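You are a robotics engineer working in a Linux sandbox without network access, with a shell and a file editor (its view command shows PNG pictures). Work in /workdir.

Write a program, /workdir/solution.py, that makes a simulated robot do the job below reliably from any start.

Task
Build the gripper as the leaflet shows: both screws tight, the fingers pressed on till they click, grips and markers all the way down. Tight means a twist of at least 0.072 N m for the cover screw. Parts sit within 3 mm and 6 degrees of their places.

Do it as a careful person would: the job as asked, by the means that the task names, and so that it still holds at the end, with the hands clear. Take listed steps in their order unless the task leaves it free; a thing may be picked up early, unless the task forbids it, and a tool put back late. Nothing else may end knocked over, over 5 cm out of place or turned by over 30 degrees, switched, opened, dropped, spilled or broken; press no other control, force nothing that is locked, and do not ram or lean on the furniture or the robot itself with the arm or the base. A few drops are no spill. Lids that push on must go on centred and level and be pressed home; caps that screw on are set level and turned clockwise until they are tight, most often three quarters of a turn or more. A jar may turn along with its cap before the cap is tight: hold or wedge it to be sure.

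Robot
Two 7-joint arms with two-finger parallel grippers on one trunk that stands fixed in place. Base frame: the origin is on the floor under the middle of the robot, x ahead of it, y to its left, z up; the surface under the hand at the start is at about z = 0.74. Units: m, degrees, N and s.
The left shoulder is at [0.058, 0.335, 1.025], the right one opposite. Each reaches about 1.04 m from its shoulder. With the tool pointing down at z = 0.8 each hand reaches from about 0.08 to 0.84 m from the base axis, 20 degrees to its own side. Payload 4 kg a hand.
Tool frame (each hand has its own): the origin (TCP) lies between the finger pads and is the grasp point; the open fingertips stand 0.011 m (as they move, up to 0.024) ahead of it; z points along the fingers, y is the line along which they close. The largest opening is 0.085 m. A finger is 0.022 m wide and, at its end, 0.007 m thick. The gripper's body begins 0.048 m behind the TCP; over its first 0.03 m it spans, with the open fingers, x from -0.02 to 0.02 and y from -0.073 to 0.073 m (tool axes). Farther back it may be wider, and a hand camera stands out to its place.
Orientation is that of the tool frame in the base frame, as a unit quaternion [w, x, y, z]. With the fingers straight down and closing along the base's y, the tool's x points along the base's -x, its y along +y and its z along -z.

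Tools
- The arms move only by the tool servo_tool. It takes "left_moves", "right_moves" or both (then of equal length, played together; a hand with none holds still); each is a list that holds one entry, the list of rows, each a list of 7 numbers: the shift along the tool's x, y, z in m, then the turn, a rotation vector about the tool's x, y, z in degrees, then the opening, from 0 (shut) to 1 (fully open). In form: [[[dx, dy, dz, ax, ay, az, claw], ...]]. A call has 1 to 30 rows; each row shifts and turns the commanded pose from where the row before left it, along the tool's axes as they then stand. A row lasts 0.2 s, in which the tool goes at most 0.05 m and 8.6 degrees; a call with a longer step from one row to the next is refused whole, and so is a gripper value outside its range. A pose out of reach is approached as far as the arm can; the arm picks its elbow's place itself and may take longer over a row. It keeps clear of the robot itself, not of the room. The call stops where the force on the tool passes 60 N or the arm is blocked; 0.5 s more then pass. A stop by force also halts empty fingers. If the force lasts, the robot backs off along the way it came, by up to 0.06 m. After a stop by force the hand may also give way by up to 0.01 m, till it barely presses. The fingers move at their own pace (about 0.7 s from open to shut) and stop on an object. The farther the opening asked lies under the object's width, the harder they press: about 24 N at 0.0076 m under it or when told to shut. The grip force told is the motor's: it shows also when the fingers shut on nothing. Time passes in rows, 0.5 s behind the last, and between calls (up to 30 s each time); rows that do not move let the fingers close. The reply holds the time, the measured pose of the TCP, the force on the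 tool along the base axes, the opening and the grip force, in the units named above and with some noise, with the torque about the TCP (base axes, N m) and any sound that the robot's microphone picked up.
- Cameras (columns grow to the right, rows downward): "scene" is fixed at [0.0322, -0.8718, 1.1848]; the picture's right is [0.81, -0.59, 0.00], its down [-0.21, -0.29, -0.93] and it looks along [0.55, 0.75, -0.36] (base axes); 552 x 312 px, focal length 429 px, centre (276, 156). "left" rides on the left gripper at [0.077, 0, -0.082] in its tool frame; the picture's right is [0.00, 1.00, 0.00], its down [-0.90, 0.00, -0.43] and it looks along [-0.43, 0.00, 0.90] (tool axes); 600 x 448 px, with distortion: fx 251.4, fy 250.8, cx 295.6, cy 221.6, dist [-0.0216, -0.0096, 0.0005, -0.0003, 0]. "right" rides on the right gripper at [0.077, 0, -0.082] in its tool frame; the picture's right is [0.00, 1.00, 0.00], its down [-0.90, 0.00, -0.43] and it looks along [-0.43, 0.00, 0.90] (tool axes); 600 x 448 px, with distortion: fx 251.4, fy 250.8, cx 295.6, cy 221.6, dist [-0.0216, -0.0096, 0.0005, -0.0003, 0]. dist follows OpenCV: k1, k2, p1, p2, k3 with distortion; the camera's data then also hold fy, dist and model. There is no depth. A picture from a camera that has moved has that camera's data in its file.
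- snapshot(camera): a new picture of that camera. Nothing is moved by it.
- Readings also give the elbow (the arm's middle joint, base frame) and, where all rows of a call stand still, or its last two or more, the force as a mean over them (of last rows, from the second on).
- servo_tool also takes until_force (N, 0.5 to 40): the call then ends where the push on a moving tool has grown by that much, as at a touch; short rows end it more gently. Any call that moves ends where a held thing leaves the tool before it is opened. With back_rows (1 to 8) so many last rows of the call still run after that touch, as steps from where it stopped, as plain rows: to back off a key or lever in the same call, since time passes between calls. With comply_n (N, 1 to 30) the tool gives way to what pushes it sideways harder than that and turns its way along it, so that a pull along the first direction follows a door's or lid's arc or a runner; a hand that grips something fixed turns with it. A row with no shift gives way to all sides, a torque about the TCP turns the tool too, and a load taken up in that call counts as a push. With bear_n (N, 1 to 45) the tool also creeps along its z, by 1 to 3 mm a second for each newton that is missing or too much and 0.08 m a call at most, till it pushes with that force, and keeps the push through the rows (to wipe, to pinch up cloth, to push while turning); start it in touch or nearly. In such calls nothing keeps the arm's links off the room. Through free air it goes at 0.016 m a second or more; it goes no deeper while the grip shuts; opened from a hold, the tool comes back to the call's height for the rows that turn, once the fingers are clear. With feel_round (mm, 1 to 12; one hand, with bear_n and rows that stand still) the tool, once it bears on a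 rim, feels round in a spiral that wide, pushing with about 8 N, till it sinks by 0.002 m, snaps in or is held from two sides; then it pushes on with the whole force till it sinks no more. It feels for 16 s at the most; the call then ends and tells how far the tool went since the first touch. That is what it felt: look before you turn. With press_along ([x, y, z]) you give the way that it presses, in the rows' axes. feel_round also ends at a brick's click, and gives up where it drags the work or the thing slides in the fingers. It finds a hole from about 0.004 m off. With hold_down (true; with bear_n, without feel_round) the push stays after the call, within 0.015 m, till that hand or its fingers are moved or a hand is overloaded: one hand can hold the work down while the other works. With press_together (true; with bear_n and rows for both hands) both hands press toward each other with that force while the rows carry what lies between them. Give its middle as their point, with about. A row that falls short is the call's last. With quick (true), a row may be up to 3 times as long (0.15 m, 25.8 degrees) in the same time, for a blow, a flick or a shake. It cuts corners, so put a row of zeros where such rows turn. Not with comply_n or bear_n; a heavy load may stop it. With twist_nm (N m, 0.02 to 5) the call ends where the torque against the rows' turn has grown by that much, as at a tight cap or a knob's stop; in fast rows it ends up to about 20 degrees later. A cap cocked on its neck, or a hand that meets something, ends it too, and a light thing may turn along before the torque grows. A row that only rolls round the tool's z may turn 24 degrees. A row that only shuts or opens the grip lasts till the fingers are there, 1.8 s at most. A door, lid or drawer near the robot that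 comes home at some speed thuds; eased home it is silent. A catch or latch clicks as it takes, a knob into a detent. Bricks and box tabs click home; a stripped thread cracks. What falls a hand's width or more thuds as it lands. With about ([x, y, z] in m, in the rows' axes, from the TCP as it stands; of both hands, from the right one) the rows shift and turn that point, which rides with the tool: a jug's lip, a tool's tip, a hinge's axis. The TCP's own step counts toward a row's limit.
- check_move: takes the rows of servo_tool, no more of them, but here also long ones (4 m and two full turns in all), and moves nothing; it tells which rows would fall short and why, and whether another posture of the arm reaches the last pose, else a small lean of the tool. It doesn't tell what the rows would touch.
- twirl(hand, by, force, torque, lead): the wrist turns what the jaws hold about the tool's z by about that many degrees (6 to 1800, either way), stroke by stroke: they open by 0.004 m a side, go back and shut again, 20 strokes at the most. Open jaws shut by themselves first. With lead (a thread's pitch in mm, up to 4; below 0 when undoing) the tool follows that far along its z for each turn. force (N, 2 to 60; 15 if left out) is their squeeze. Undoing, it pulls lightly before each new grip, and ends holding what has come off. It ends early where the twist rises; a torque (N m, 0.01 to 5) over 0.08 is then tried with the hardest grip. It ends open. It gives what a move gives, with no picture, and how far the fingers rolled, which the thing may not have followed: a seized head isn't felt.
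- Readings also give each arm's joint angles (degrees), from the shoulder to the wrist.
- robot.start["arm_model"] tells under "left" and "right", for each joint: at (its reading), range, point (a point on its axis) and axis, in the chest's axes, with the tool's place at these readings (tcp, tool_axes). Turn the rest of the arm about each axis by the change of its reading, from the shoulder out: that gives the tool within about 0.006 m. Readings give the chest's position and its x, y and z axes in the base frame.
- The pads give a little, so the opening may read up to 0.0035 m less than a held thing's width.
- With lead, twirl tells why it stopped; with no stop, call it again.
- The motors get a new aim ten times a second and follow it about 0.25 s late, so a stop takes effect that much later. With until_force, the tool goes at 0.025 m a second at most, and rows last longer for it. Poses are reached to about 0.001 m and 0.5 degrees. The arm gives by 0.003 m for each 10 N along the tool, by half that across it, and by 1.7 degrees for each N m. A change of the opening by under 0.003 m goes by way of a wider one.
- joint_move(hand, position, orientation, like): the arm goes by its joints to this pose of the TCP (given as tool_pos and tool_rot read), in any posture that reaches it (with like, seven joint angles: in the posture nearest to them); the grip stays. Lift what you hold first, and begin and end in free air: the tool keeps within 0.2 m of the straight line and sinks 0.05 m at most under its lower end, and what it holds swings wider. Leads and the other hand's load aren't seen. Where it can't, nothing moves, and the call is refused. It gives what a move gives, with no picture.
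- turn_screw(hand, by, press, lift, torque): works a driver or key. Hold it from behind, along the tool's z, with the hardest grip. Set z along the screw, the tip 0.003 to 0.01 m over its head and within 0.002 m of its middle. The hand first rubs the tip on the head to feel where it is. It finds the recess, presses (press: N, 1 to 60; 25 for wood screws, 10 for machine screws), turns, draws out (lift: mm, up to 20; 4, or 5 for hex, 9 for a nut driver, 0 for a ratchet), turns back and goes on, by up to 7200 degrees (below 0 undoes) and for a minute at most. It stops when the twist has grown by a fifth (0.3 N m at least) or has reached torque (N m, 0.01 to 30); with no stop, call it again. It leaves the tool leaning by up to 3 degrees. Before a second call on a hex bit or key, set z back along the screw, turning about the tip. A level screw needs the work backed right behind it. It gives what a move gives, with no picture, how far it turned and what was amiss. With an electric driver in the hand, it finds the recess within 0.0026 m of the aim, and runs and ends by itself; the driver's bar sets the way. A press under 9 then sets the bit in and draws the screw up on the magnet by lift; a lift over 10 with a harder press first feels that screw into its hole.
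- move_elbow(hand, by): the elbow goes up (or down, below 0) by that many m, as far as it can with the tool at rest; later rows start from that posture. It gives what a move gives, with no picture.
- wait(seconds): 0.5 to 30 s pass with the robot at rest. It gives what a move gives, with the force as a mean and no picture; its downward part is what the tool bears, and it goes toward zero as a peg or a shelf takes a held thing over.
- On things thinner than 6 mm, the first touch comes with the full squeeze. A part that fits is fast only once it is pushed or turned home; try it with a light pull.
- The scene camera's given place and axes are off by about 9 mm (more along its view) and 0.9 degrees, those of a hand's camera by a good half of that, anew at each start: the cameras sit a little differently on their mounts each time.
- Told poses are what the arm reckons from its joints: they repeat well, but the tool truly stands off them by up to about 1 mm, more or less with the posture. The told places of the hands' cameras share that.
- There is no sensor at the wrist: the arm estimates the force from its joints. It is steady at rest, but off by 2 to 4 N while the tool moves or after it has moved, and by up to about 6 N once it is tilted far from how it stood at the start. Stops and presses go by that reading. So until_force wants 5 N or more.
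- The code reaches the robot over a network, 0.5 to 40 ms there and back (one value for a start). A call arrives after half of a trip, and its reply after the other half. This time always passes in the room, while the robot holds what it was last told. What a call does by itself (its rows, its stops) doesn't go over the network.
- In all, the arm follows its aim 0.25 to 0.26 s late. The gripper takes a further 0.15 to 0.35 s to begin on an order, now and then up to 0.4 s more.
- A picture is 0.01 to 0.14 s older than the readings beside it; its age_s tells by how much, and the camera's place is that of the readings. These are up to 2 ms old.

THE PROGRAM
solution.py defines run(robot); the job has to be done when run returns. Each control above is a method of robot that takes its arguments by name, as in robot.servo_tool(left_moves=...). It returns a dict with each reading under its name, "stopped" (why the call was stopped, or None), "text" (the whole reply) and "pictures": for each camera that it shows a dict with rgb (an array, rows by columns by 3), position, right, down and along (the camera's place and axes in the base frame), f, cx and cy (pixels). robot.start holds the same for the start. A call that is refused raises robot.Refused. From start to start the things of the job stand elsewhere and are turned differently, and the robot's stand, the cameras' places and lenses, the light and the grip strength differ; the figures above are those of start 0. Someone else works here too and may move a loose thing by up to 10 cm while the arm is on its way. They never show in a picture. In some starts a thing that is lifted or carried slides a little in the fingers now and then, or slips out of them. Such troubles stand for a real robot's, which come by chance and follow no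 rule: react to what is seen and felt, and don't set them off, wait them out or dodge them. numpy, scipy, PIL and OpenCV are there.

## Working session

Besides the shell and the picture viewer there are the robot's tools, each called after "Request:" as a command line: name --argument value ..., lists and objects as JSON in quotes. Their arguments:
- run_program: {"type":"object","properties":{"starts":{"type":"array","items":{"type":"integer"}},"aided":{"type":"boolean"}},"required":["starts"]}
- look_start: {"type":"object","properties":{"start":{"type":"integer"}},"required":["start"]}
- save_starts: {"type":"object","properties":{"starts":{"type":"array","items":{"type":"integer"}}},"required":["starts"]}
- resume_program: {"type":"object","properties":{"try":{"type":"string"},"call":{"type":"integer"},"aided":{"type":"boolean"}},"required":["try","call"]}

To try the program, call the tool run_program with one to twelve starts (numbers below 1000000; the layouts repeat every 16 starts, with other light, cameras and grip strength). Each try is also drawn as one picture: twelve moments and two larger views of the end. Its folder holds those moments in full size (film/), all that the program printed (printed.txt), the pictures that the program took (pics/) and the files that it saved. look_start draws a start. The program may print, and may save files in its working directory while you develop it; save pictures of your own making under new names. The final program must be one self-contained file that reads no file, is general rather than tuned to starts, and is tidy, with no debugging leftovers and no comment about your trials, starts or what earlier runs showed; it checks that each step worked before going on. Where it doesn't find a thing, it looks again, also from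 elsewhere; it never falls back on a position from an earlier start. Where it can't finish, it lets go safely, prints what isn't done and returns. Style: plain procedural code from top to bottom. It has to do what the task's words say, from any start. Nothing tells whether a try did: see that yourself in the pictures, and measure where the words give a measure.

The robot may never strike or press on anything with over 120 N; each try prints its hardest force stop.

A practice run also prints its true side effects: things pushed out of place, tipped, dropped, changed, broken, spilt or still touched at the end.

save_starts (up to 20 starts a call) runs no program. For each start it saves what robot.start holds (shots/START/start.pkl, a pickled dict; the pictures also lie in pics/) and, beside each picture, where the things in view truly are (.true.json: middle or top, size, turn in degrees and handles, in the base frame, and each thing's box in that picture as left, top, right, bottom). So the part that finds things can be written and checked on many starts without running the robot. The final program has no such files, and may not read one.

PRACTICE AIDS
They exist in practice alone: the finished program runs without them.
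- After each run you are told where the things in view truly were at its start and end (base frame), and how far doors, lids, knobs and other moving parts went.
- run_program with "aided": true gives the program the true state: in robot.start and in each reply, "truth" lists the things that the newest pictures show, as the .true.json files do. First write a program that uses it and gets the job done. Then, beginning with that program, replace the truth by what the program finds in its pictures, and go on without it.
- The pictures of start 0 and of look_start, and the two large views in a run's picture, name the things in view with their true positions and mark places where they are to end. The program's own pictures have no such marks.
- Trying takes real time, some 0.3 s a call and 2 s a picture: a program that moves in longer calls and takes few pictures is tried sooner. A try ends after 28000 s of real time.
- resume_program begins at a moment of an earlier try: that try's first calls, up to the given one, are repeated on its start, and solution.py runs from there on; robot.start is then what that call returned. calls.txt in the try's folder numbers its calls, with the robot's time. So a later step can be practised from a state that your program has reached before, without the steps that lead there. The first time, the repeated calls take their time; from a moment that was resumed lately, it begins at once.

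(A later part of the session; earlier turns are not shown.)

Request:
run_program --starts '[31,32,33,34]'

```text
start 31: the program ran to its end; ended at 1429 s after 811 calls; force stops 0; side effects: none; picture: runs/053_start31/film.png
truly, at the start (base frame, m): gripper housing middle [0.465, -0.196, 0.766], turned 175.0 degrees; servo middle [0.743, -0.058, 0.762], turned -64.0 degrees; pinion middle [0.697, -0.337, 0.745], turned -27.0 degrees; jaw rack middle [0.829, 0.144, 0.757], turned 16.0 degrees; jaw rack middle [0.553, -0.335, 0.757], turned 7.0 degrees; slotted cover middle [0.619, -0.088, 0.744], turned 91.0 degrees; finger grip middle [0.409, -0.003, 0.75], turned -84.0 degrees; finger marker middle [0.718, -0.15, 0.749], turned -32.0 degrees; finger grip middle [0.598, 0.17, 0.752], turned -111.0 degrees; finger marker middle [0.465, -0.044, 0.747], turned 72.0 degrees; cover screw middle [0.679, 0.046, 0.75], turned -9.0 degrees; cover screw middle [0.573, -0.197, 0.75], turned -106.0 degrees; gripper finger middle [0.727, 0.148, 0.767], turned 125.0 degrees; gripper finger middle [0.704, -0.002, 0.767], turned -169.0 degrees
truly, at the end (base frame, m): gripper housing middle [0.349, 0.129, 0.764], turned 89.0 degrees; slotted cover middle [0.349, 0.13, 0.795], turned 89.0 degrees; finger grip middle [0.349, 0.095, 0.848], turned -89.0 degrees; finger grip middle [0.35, 0.163, 0.848], turned -91.0 degrees; finger marker middle [0.349, 0.072, 0.823], turned 89.0 degrees; cover screw middle [0.348, 0.069, 0.793], turned -82.0 degrees; gripper finger middle [0.349, 0.082, 0.827], turned 90.0 degrees; gripper finger middle [0.35, 0.176, 0.827], turned -91.0 degrees; rover battery middle [0.559, -0.63, 0.753], turned -90.0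 degrees; rover deck middle [0.699, -0.605, 0.748], turned -90.0 degrees; gear motor middle [0.559, -0.741, 0.751], turned 90.0 degrees; rover wheel middle [0.646, -0.741, 0.772], turned 0.0 degrees; cross screwdriver middle [0.786, -0.419, 0.755], turned 169.0 degrees
  156 s  Fitted: servo
  196 s  Fitted: pinion
  230 s  Fitted: rack
  293 s  Fitted: rack
  335 s  Fitted: cover
  404 s  Fitted: screw
  458 s  Fitted: screw
  815 s  Tightened: screw
  881 s  Trying again: the screwdriver does not get the screw home
 1062 s  Tightened: screw
 1141 s  Fitted: finger
 1208 s  Fitted: finger
 1248 s  Fitted: grip
 1288 s  Fitted: grip
 1330 s  Fitted: marker
 1339 s  Trying again: the marker needs another grasp
 1370 s  Trying again: the marker cannot be fitted as it is held
 1422 s  Fitted: marker
The gripper is built.

start 32: the program ran to its end; ended at 1762 s after 1021 calls; force stops 1, the hardest at 67 N; side effects: none; picture: runs/053_start32/film.png
truly, at the start (base frame, m): gripper housing middle [0.379, -0.022, 0.764], turned 112.0 degrees; servo middle [0.588, 0.139, 0.762], turned -103.0 degrees; pinion middle [0.499, -0.485, 0.745], turned -69.0 degrees; jaw rack middle [0.777, 0.074, 0.757], turned -170.0 degrees; jaw rack middle [0.662, -0.314, 0.757], turned 35.0 degrees; slotted cover middle [0.545, 0.012, 0.744], turned -86.0 degrees; finger grip middle [0.391, 0.106, 0.75], turned -43.0 degrees; finger marker middle [0.421, -0.133, 0.747], turned -39.0 degrees; finger grip middle [0.626, -0.11, 0.752], turned 95.0 degrees; finger marker middle [0.683, -0.191, 0.749], turned -16.0 degrees; cover screw middle [0.592, -0.263, 0.75], turned -119.0 degrees; cover screw middle [0.572, -0.146, 0.75], turned 37.0 degrees; gripper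 finger middle [0.725, 0.247, 0.765], turned -105.0 degrees; gripper finger middle [0.563, -0.194, 0.767], turned -118.0 degrees; cross screwdriver middle [0.641, -0.448, 0.755], turned 177.0 degrees; leaflet middle [0.867, -0.183, 0.873], turned -90.0 degrees
truly, at the end (base frame, m): gripper housing middle [0.329, -0.08, 0.764], turned 91.0 degrees; slotted cover middle [0.329, -0.08, 0.795], turned -89.0 degrees; finger grip middle [0.328, -0.048, 0.848], turned -89.0 degrees; finger marker middle [0.339, -0.227, 0.747], turned -50.0 degrees; finger grip middle [0.329, -0.111, 0.848], turned 91.0 degrees; finger marker middle [0.39, 0.06, 0.747], turned 30.0 degrees; cover screw middle [0.33, -0.14, 0.793], turned -18.0 degrees; gripper finger middle [0.329, -0.125, 0.827], turned 91.0 degrees; gripper finger middle [0.328, -0.035, 0.827], turned -89.0 degrees; cross screwdriver middle [0.643, -0.451, 0.755], turned 179.0 degrees; rover battery middle [0.509, -0.68, 0.753], turned -90.0 degrees; rover deck middle [0.649, -0.655, 0.748], turned -90.0 degrees
  132 s  Fitted: servo
  144 s  Trying again: the pinion has been moved
  191 s  Fitted: pinion
  217 s  Fitted: rack
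  287 s  Fitted: rack
  329 s  Fitted: cover
  400 s  Fitted: screw
  439 s  Fitted: screw
  705 s  Tightened: screw
  928 s  Tightened: screw
 1008 s  Fitted: finger
 1080 s  Fitted: finger
 1121 s  Fitted: grip
 1160 s  Fitted: grip
 1165 s  Trying again: the marker needs another grasp
 1172 s  Trying again: the marker needs another grasp
 1231 s  Trying again: the marker does not sit right
 1332 s  Trying again: the marker cannot be taken the right way
 1444 s  Trying again: the marker cannot be taken the right way
 1546 s  Trying again: the marker cannot be taken the right way
 1648 s  Trying again: the marker cannot be taken the right way
 1755 s  Stopped: the marker cannot be taken the right way
Not done: fit a marker, fit a marker

start 33: the program ran to its end; ended at 2545 s after 1279 calls; force stops 0; side effects: none; picture: runs/053_start33/film.png
truly, at the start (base frame, m): gripper housing middle [0.495, -0.165, 0.766], turned 170.0 degrees; servo middle [0.621, 0.095, 0.762], turned -140.0 degrees; pinion middle [0.723, 0.032, 0.745], turned -114.0 degrees; jaw rack middle [0.652, -0.097, 0.757], turned -13.0 degrees; jaw rack middle [0.55, -0.453, 0.757], turned 65.0 degrees; slotted cover middle [0.492, 0.109, 0.744], turned -64.0 degrees; finger grip middle [0.905, 0.088, 0.752], turned -150.0 degrees; finger marker middle [0.624, -0.212, 0.749], turned -138.0 degrees; finger grip middle [0.729, -0.066, 0.752], turned 90.0 degrees; finger marker middle [0.742, -0.224, 0.749], turned 114.0 degrees; cover screw middle [0.713, -0.125, 0.75], turned 16.0 degrees; cover screw middle [0.643, -0.053, 0.75], turned 102.0 degrees; gripper finger middle [0.756, -0.28, 0.767], turned 44.0 degrees; gripper finger middle [0.687, 0.161, 0.767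], turned -73.0 degrees; rover battery middle [0.559, -0.63, 0.753], turned -90.0 degrees
truly, at the end (base frame, m): gripper housing middle [0.391, -0.023, 0.764], turned 89.0 degrees; slotted cover middle [0.391, -0.023, 0.795], turned -91.0 degrees; finger grip middle [0.905, 0.088, 0.752], turned -150.0 degrees; finger marker middle [0.624, -0.212, 0.749], turned -138.0 degrees; finger grip middle [0.39, -0.055, 0.848], turned 89.0 degrees; finger marker middle [0.742, -0.224, 0.749], turned 114.0 degrees; cover screw middle [0.39, -0.083, 0.793], turned -51.0 degrees; gripper finger middle [0.391, 0.023, 0.827], turned -91.0 degrees; gripper finger middle [0.39, -0.069, 0.827], turned 89.0 degrees; rover battery middle [0.559, -0.63, 0.753], turned -90.0 degrees; cross screwdriver middle [0.74, -0.441, 0.755], turned -156.0 degrees; rover deck middle [0.699, -0.605, 0.748], turned -90.0 degrees; gear motor middle [0.559, -0.741, 0.751], turned 90.0 degrees; rover wheel middle [0.645, -0.741, 0.772], turned 0.0 degrees
  144 s  Fitted: servo
  200 s  Fitted: pinion
  236 s  Fitted: rack
  251 s  Trying again: the fingers did not close on the rack
  322 s  Fitted: rack
  361 s  Fitted: cover
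  445 s  Fitted: screw
  487 s  Fitted: screw
  752 s  Tightened: screw
  964 s  Tightened: screw
 1037 s  Fitted: finger
 1115 s  Fitted: finger
 1188 s  Fitted: grip
 1188 s  Trying again: the fingers cannot get at the grip
 1206 s  Trying again: the fingers cannot get at the grip
 1224 s  Trying again: the fingers cannot get at the grip
 1493 s  Trying again: no grip is to be seen
 1755 s  Trying again: no grip is to be seen
 2025 s  Trying again: no grip is to be seen
 2276 s  Trying again: no grip is to be seen
 2531 s  Stopped: no grip is to be seen
Not done: fit a grip, fit a marker, fit a marker

start 34: the program ran to its end; ended at 540 s after 362 calls; force stops 0; side effects: none; picture: runs/053_start34/film.png
truly, at the start (base frame, m): gripper housing middle [0.616, -0.111, 0.766], turned 5.0 degrees; servo middle [0.691, 0.109, 0.762], turned -51.0 degrees; pinion middle [0.365, 0.005, 0.743], turned -134.0 degrees; jaw rack middle [0.551, 0.139, 0.757], turned -54.0 degrees; jaw rack middle [0.429, -0.279, 0.756], turned 162.0 degrees; slotted cover middle [0.685, 0.233, 0.744], turned 100.0 degrees; finger grip middle [0.492, 0.06, 0.752], turned 153.0 degrees; finger marker middle [0.411, -0.342, 0.747], turned 101.0 degrees; finger grip middle [0.506, -0.144, 0.752], turned -15.0 degrees; finger marker middle [0.668, 0.025, 0.749], turned 132.0 degrees; cover screw middle [0.598, 0.032, 0.75], turned -116.0 degrees; cover screw middle [0.48, -0.11, 0.75], turned 84.0 degrees; gripper finger middle [0.62, -0.021, 0.767], turned -131.0 degrees; gripper finger middle [0.698, -0.23, 0.767], turned 73.0 degrees; cross screwdriver middle [0.629, -0.376, 0.755], turned 178.0 degrees; leaflet middle [0.872, -0.093, 0.873], turned -88.0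 degrees
truly, at the end (base frame, m): gripper housing middle [0.363, -0.13, 0.764], turned 90.0 degrees; servo middle [0.363, -0.13, 0.768], turned -91.0 degrees; jaw rack middle [0.357, -0.122, 0.797], turned -90.0 degrees; jaw rack middle [0.369, -0.138, 0.797], turned 90.0 degrees; slotted cover middle [0.363, -0.13, 0.795], turned 90.0 degrees; finger marker middle [0.411, -0.342, 0.747], turned 101.0 degrees; finger grip middle [0.506, -0.144, 0.752], turned -15.0 degrees; finger marker middle [0.668, 0.025, 0.749], turned 132.0 degrees; cover screw middle [0.363, -0.19, 0.797], turned 178.0 degrees; cover screw middle [0.363, -0.07, 0.797], turned 81.0 degrees; gripper finger middle [0.62, -0.021, 0.767], turned -131.0 degrees; gripper finger middle [0.698, -0.23, 0.767], turned 73.0 degrees; rover battery middle [0.509, -0.58, 0.753], turned -90.0 degrees; cross screwdriver middle [0.622, -0.377, 0.755], turned 178.0 degrees; rover deck middle [0.649, -0.555, 0.748], turned -90.0 degrees; gear motor middle [0.509, -0.691, 0.751], turned 90.0 degrees
  123 s  Fitted: servo
  158 s  Fitted: pinion
  190 s  Fitted: rack
  223 s  Fitted: rack
  262 s  Fitted: cover
  370 s  Fitted: screw
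  417 s  Fitted: screw
  470 s  Trying again: the screwdriver does not meet the cover
  478 s  Trying again: the screwdriver does not meet the cover
  486 s  Trying again: the screwdriver does not meet the cover
  494 s  Stopped: the screwdriver does not meet the cover
Not done: fit a finger, fit a finger, fit a grip, fit a grip, fit a marker, fit a marker, tighten a screw, tighten a screw
```

```bash
cd /workdir; ls runs/053_start32/pics | wc -l; ls runs/053_start32/pics | sed -n '1,6p;150,175p' | tr '\n' ' '; cat runs/053_start32/pics/$(ls runs/053_start32/pics | grep json | tail -1); awk '$2>1160 && $2<1240' runs/053_start32/calls.txt | tr '\n' ';'; echo; awk '$2>415' runs/053_start34/calls.txt | grep snap | tr '\n' ';'; cd dev; (timeout 100 python fake.py 1 2>&1 | tail -5 > /tmp/r1.txt &) ; timeout 100 python fake.py 0 2>&1 | tail -4; sleep 2; cat /tmp/r1.txt
```

```text
378
000_left.json 000_left.png 000_right.json 000_right.png 000_scene.json 000_scene.png 278_right.png 282_right.json 282_right.png 285_right.json 285_right.png 295_right.json 295_right.png 299_right.json 299_right.png 304_right.json 304_right.png 307_right.json 307_right.png 310_right.json 310_right.png 313_right.json 313_right.png 327_right.json 327_right.png 330_right.json 330_right.png 337_right.json 337_right.png 339_left.json 339_left.png 347_left.json {"position": [0.4287, -0.0043, 0.8507], "right": [-0.861, -0.5086, 0.0024], "down": [-0.4613, 0.7829, 0.4174], "along": [-0.2142, 0.3583, -0.9087], "f": 251.4, "cx": 295.6, "cy": 221.6, "fy": 250.8, "dist": [-0.0216, -0.0096, 0.0005, -0.0003, 0], "model": "radial", "age_s": 0.035}645 1165.0 s servo_tool;646 1165.0 s snapshot;647 1166.6 s servo_tool;648 1167.9 s servo_tool;649 1172.5 s servo_tool;650 1172.5 s snapshot;651 1174.0 s servo_tool;652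 1175.4 s servo_tool;653 1180.0 s servo_tool;654 1184.7 s servo_tool;655 1184.7 s snapshot;656 1185.7 s servo_tool;657 1188.8 s servo_tool;658 1188.8 s snapshot;659 1189.9 s servo_tool;660 1191.4 s servo_tool;661 1192.7 s servo_tool;662 1197.7 s servo_tool;663 1197.7 s snapshot;664 1201.4 s servo_tool;665 1202.5 s servo_tool;666 1202.5 s snapshot;667 1204.6 s servo_tool;668 1205.4 s servo_tool;669 1211.9 s servo_tool;670 1213.4 s servo_tool;671 1215.3 s servo_tool;672 1215.4 s snapshot;673 1219.8 s servo_tool;674 1219.8 s snapshot;675 1223.3 s servo_tool;676 1223.3 s snapshot;677 1227.4 s servo_tool;678 1228.5 s servo_tool;679 1229.4 s servo_tool;680 1229.5 s snapshot;681 1230.6 s servo_tool;682 1230.6 s snapshot;683 1238.3 s servo_tool;
302 426.9 s snapshot;305 431.2 s snapshot;315 444.4 s snapshot;317 450.1 s snapshot;324 465.6 s snapshot;329 473.0 s snapshot;334 480.9 s snapshot;339 489.0 s snapshot;346 503.2 s snapshot;348 505.9 s snapshot;356 526.6 s snapshot;  812 s  Fitted: grip
  838 s  Fitted: marker
  866 s  Fitted: marker
0 18s sim 866 tilt15|q[-17.  98. -45.]|q[-19.  79. -57.]
```

View /workdir/runs/053_start32/film.png

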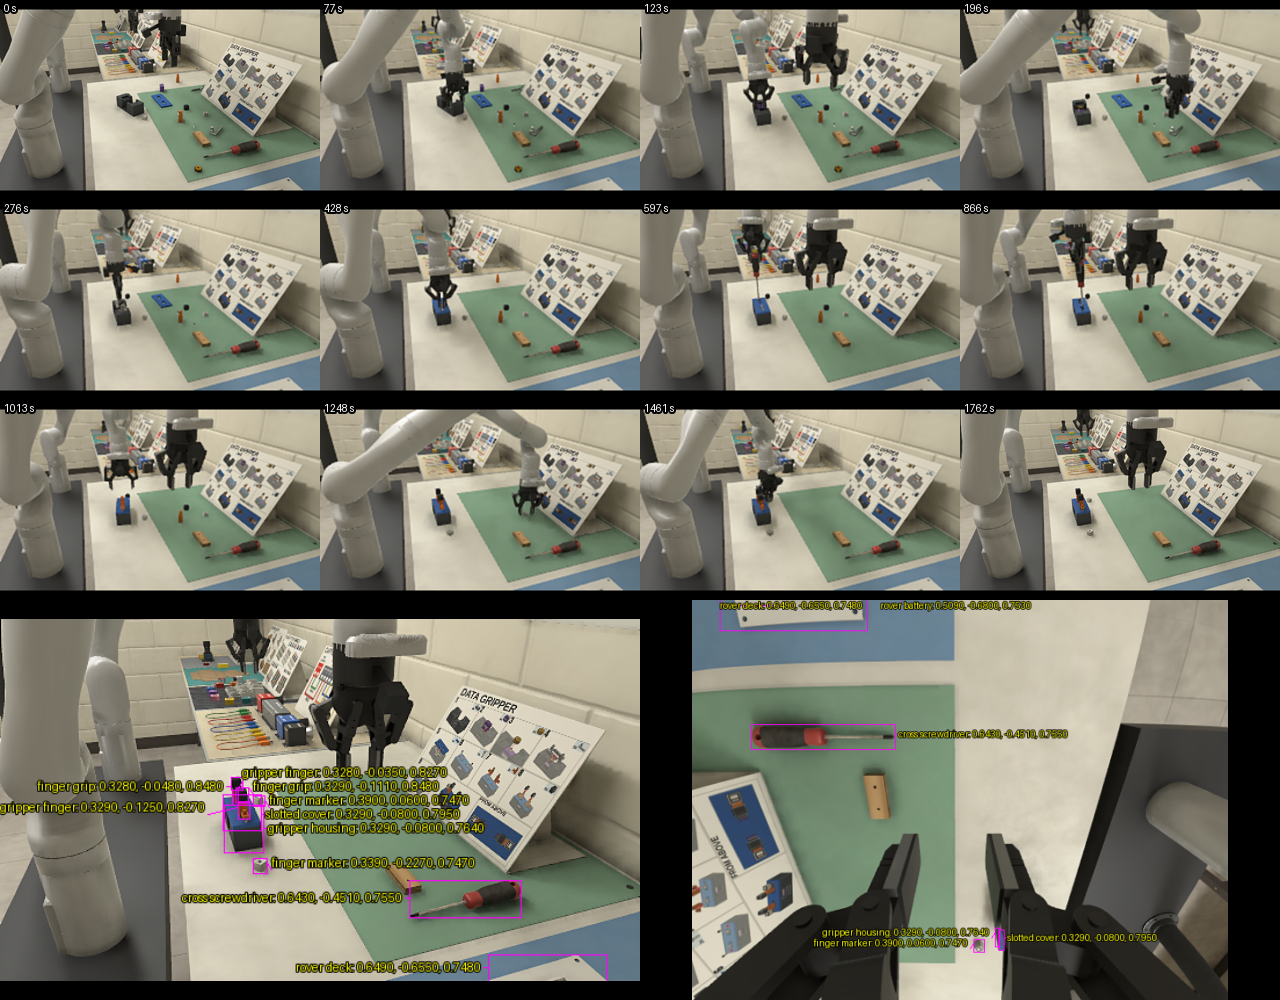

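```bash
cd /workdir; ls; ls runs | tail -8; wc -l src/*.py; cat /tmp/r1.txt | tail -20; ps aux | grep -c fake
```

```text
build.py
dev
pics
runs
shots
solution.py
src
start0
v
050_start28
051_start27
052_start29
052_start30
053_start31
053_start32
053_start33
053_start34
  100 src/a_geom.py
  223 src/b_motion.py
  225 src/c_shapes.py
  191 src/d_vision.py
  232 src/e_find.py
  182 src/f_plan.py
  244 src/g_look.py
  452 src/h_work.py
  159 src/i_drive.py
   46 src/z_run.py
 2054 total
  785 s  Fitted: grip
  834 s  Fitted: grip
  867 s  Fitted: marker
  895 s  Fitted: marker
1 21s sim 895 tilt13|tilt14|q[-24.  73.  70.]|q[-23.  92.  51.]|tilt15|tilt15|tilt60
1
```

```bash
cd /workdir; cat src/f_plan.py
```

```text
# ---------------------------------------------------------------- planning grasps and places

# Where the pads may pinch a part, in mm: the point, the hand's turn about the part's z, and the width there.
# The first list is for fitting the part; the second serves only to move it.
PINCHES = dict(
    screwdriver=([(4, 0, 138, 0, 32.5)], []),
    housing=([(x, 0, 26, 0, 58) for x in (32, -32)], [(x, 0, 46, 0, 58) for x in (52, -52)]),
    servo=([(0, 0, 23, 0, 22)], [(0, 0, 18, 90, 40)]),
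    pinion=([(0, 0, 5, 90, 23.3)], []),
    rack=([(0, 0, 26.5, yaw, 9.1) for yaw in (90, 270)],
          [(0, 0, 26.5, yaw, 9.1) for yaw in (0, 180)] + [(25, -14.05, 5, yaw, 9.7) for yaw in (0, 180)]),
    cover=([(0, 0, 4.9, 0, 58)], [(x, 0, 4.9, 0, 58) for x in (25, -25)]),
    screw=([(0, 0, 20, 0, 8.9)], []),
    finger=([(1, 0, 20, yaw, 17) for yaw in (0, 180)], [(2.23, 0, 44, yaw, 8.1) for yaw in (90, 270)]),
    grip=([(0, 0, 12, 0, 20), (0, 0, 12, 90, 16)], []),
    marker=([(x, 0, 12, yaw, 18) for x in (0, -3, 3) for yaw in (0, 180)], [(0, 0, 10, yaw, 18) for yaw in (90, 270)]))

# A part that has fallen over is taken by its foot (the first list), so that the other hand can take it by its top (the second).
# The pads close along the part's z where a pinch has no turn.
QUARTERS = (0, 90, 180, 270)
FALLEN = dict(
    housing=([(x, 0, 10, 0, 58) for x in (50, -50)] + [(58, y, 26, None, 52) for y in (15, -15)],
             [(x, 0, 46, 0, 58) for x in (52, -52)]),
    servo=([(0, 0, 6, 0, 22), (0, 0, 6, 90, 40)], [(0, 0, 29, 0, 22)]),
    pinion=([(0, 0, 1, 90, 23.3)], [(0, 0, 11, 90, 23.3)]),
    rack=([(30, -15.7, 5, None, 9.3)] + [(0.15, 0, 3, yaw, 15.7) for yaw in (90, 270)], [(0, 0, 29, yaw, 9.1) for yaw in QUARTERS]),
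    cover=([(58, y, 4, None, 7.3) for y in (20, -20)], [(x, 0, 4.9, 0, 58) for x in (25, -25)]),
    screw=([(0, 0, 8.5, 7.5, 4.2)], [(0, 0, 22, 0, 8.9)]),
    finger=([(0, 0, 4, yaw, 17) for yaw in QUARTERS], [(2.23, 0, 48, yaw, 8.1) for yaw in (90, 270)]),
    grip=([(0, 0, 4, 0, 20), (0, 0, 4, 90, 16)], [(0, 0, 21, 0, 20), (0, 0, 21, 90, 16)]),
    marker=([(0, 0, 2, yaw, 18) for yaw in QUARTERS], [(0, 0, 17, yaw, 18) for yaw in QUARTERS]))


def alike(kind):
    """The turns after which a part is the same again; the bar on a marker leaves none."""
    turns = 1 if kind == "marker" else KINDS[kind][1]
    return [turn("z", 360 * k / turns) for k in range(turns)]


def cheapest(options):
    return min(options, key=lambda option: option[0], default=(np.inf, None))


def clearance(T, opening, *but):
    """The least distance between a hand at a pose and the known things."""
    return min([0.03] + [gap(hand_shape(opening), inv(thing["pose"]) @ T, shape(thing)) - 3 * MM * (thing["kind"] == "leaflet")
                         for thing in apart(world["things"], *but) if norm(middle(thing) - T[:3, 3]) < 0.45])


def crowding(room, wanted=0.008):
    return np.inf if room < 0.4 * MM else 3 * max(0.0, 1 - room / wanted) ** 2


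def cruise():
    """A height of the TCP at which a hand passes over all the parts."""
    tops = [moved(thing["pose"], shape(thing)["corners"])[:, 2].max() for thing in world["things"] if thing["kind"] in PINCHES]
    return max([world["table"] + 0.055] + tops) + 0.07


def in_reach(hand, T):
    return norm((T @ shift(z=-0.31))[:3, 3] - shoulder(hand)) < 0.73


def effort(hand, T):
    return route(hand, T, cruise())[0] if in_reach(hand, T) else np.inf


def holds(thing, pinches, tilts, rests, suits=lambda G, wide: True):
    """The (cost, tool pose in the part's axes, width) of each grasp that stays off the table in all these rests."""
    found = []
    for x, y, z, yaw, wide in pinches:
        hand = hand_shape((wide + 2) * MM)
        margin = np.where(hand["corners"][:, 2] > -0.02, 1.7, 8) * MM
        for axes, tilt in itertools.product([turn("x", 90), turn("x", -90)] if yaw is None else [turn("z", yaw)], tilts):
            for depth, aside in sorted(itertools.product((6, 4.5, 3, 2, 1), (0, 4, -4, 8, -8)), key=lambda o: abs(o[1]) / 3 - o[0]):
                reach = shift(aside * MM, 0, depth * MM - fingertip(wide * MM))
                G = shift(x * MM, y * MM, z * MM) @ axes @ tool_down((0, 0, 0), 0, tilt) @ reach
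                fits = [S @ G for S in alike(thing["kind"]) if all(
                    lean(rest @ S @ G, DOWN) < 62 and (moved(rest @ S @ G, hand["corners"])[:, 2] > margin).all() for rest in rests)]
                if fits and gap(hand, G, shape(thing)) > 0.4 * MM and suits(G, wide * MM):
                    found += [(lean(rests[0] @ H, DOWN) / 25 + abs(aside) / 10 + (6 - depth) / 5, H, wide * MM) for H in fits]
                    break
    return found


@functools.lru_cache(None)
def top_holds(kind):
    return holds(dict(kind=kind), FALLEN[kind][1], [0], [shift(z=0.01)])


def takeovers(kind, G, wide):
    """The (grasp, width) pairs by which the other hand can take the top of a part that is held so."""
    return [(H, across) for _, H, across in top_holds(kind)
            if all(gap(hand_shape(across + more), inv(G) @ H, hand_shape(wide + 0.018 - more)) > 2.5 * MM for more in (0, 0.018))]


def room_to_grasp(thing, G, opening):
    T = thing["pose"] @ G
    return min(clearance(T, opening, thing), clearance(T @ shift(z=-0.04), opening, thing),
               2 * gap(hand_shape(opening), G, shape(thing)) + 2 * MM)


def plan_grasp(thing, grasps, onward):
    """The cost and the (hand, grasp, width, opening) of the best way to take a thing; onward rates what comes after."""
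    options = []
    for cost, G, wide in grasps:
        T = thing["pose"] @ G
        hands = [hand for hand in HANDS if in_reach(hand, T) and not world["held"][hand]]
        if hands:
            more, opening = cheapest((crowding(room_to_grasp(thing, G, wide + extra)) + (0.022 - extra) * 60,
                                      min(wide + extra, FULL_WIDTH)) for extra in (0.022, 0.012, 0.006))
            options += [(cost + more, cost + more + angle(world["aim"][hand], T) / 340, hand, G, wide, opening) for hand in hands]
    best, rated = (np.inf, None), 0
    for cost, least, hand, G, wide, opening in sorted(options, key=lambda option: option[1]):
        if least >= best[0] or rated >= 10:
            break
        cost += effort(hand, thing["pose"] @ G @ shift(z=-0.065)) + 0.2 * effort(hand, thing["pose"] @ G)
        cost += onward(hand, G, wide) if cost < best[0] else 0
        best, rated = cheapest([best, (cost, (hand, G, wide, opening))]), rated + (best[0] < np.inf)
    return best


def plan_seat(hand, kind, G, wide, seat, depth):
    """The cost of the best way round to fit a part that is held so, and that turn."""
    work, options = housing(), []
    for S in alike(kind):
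        eye = (seat @ S @ shift(z=depth + 0.008) @ G @ world["mount"][hand])[:3, 3]
        blind = hidden(shape(work)["hull"], moved(seat, [[0, 0, depth + MM]]), eye)[0]
        room = crowding(min(clearance(work["pose"] @ seat @ S @ G, wide + more) for more in (0, 0.008)),
                        0.004 + 0.004 * (kind == "screw"))
        T = work["pose"] @ seat @ S @ shift(z=depth) @ G
        options.append((room + 4 * blind + angle(world["aim"][hand], T) / 340, T, S))
    best, rated = (np.inf, None), 0
    for cost, T, S in sorted(options, key=lambda option: option[0]):
        if cost < best[0] and rated < 4:
            best, rated = cheapest([best, (cost + effort(hand, T), S)]), rated + (best[0] < np.inf)
    return best


def map_ground(pictures):
    """Notes how far each spot of the table is from a mat's edge or from something unknown."""
    grid = table_grid(*BENCH, world["table"], CELL)
    cells, tint, count = grid.reshape(-1, 3), np.zeros((grid[..., 0].size, 3)), np.zeros(grid[..., 0].size)
    for picture in pictures:
        plain = np.flatnonzero(np.subtract(*showing([(picture, colour_map(picture))], cells, -1)) < 0)
        colour = np.log(smooth(picture)[tuple(np.round(project(picture, cells[plain])).astype(int).T[::-1])] + 1)
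        tint[plain] += colour - colour.mean(1, keepdims=True)
        count[plain] += 1
    unknown = (count == 0).reshape(grid.shape[:2])
    nearest = ndimage.distance_transform_edt(unknown, return_distances=False, return_indices=True)
    tint = ndimage.median_filter((tint / np.maximum(count, 1)[:, None]).reshape(grid.shape)[tuple(nearest)], (5, 5, 1))
    edge = norm(ndimage.maximum_filter(tint, (3, 3, 1)) - ndimage.minimum_filter(tint, (3, 3, 1))) > 0.09
    strange = ndimage.binary_opening(unknown, np.ones((3, 3))) & (room_map() > 0.03)
    world["flat"] = ndimage.distance_transform_edt(~(edge | strange), CELL)


def cell_of(points):
    return np.round((points[..., :2] - BENCH[0]) / CELL).astype(int)


def room_map(*but):
    """How far each spot of the table is from the known things."""
    free = np.ones(table_grid(*BENCH, 0, CELL).shape[:2], np.uint8)
    for thing in apart(world["things"], *but):
        cv2.fillConvexPoly(free, cv2.convexHull(cell_of(moved(thing["pose"], shape(thing)["corners"]))[:, ::-1].astype(np.int32)), 0)
    return ndimage.distance_transform_edt(free, CELL)


def site_costs(spots, footprint, *but):
    """How ill each spot suits a thing with this footprint: it should be flat, roomy and handy for both arms."""
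    rows, columns = np.moveaxis(cell_of(spots[:, None] + footprint), -1, 0)
    flat, room = (field[rows.clip(0, field.shape[0] - 1), columns.clip(0, field.shape[1] - 1)].min(1)
                  for field in (world["flat"], room_map(*but)))
    stretch = np.max([norm((spots - shoulder(hand))[:, :2]) for hand in HANDS], 0)
    return (8 * (1 - flat / 0.016).clip(min=0) + 10 * (1 - room / 0.065).clip(min=0) ** 2 + 20 * (room < 0.015)
            + 250 * (stretch - 0.48).clip(min=0) ** 2 + 300 * (0.39 - spots[:, 0]).clip(min=0) ** 2)


def best_site(footprint, *but):
    spots = table_grid((0.33, -0.35), (0.66, 0.35), world["table"], 0.01).reshape(-1, 3)
    costs = site_costs(spots, footprint, *but)
    return costs.min(), spots[costs.argmin()]
```

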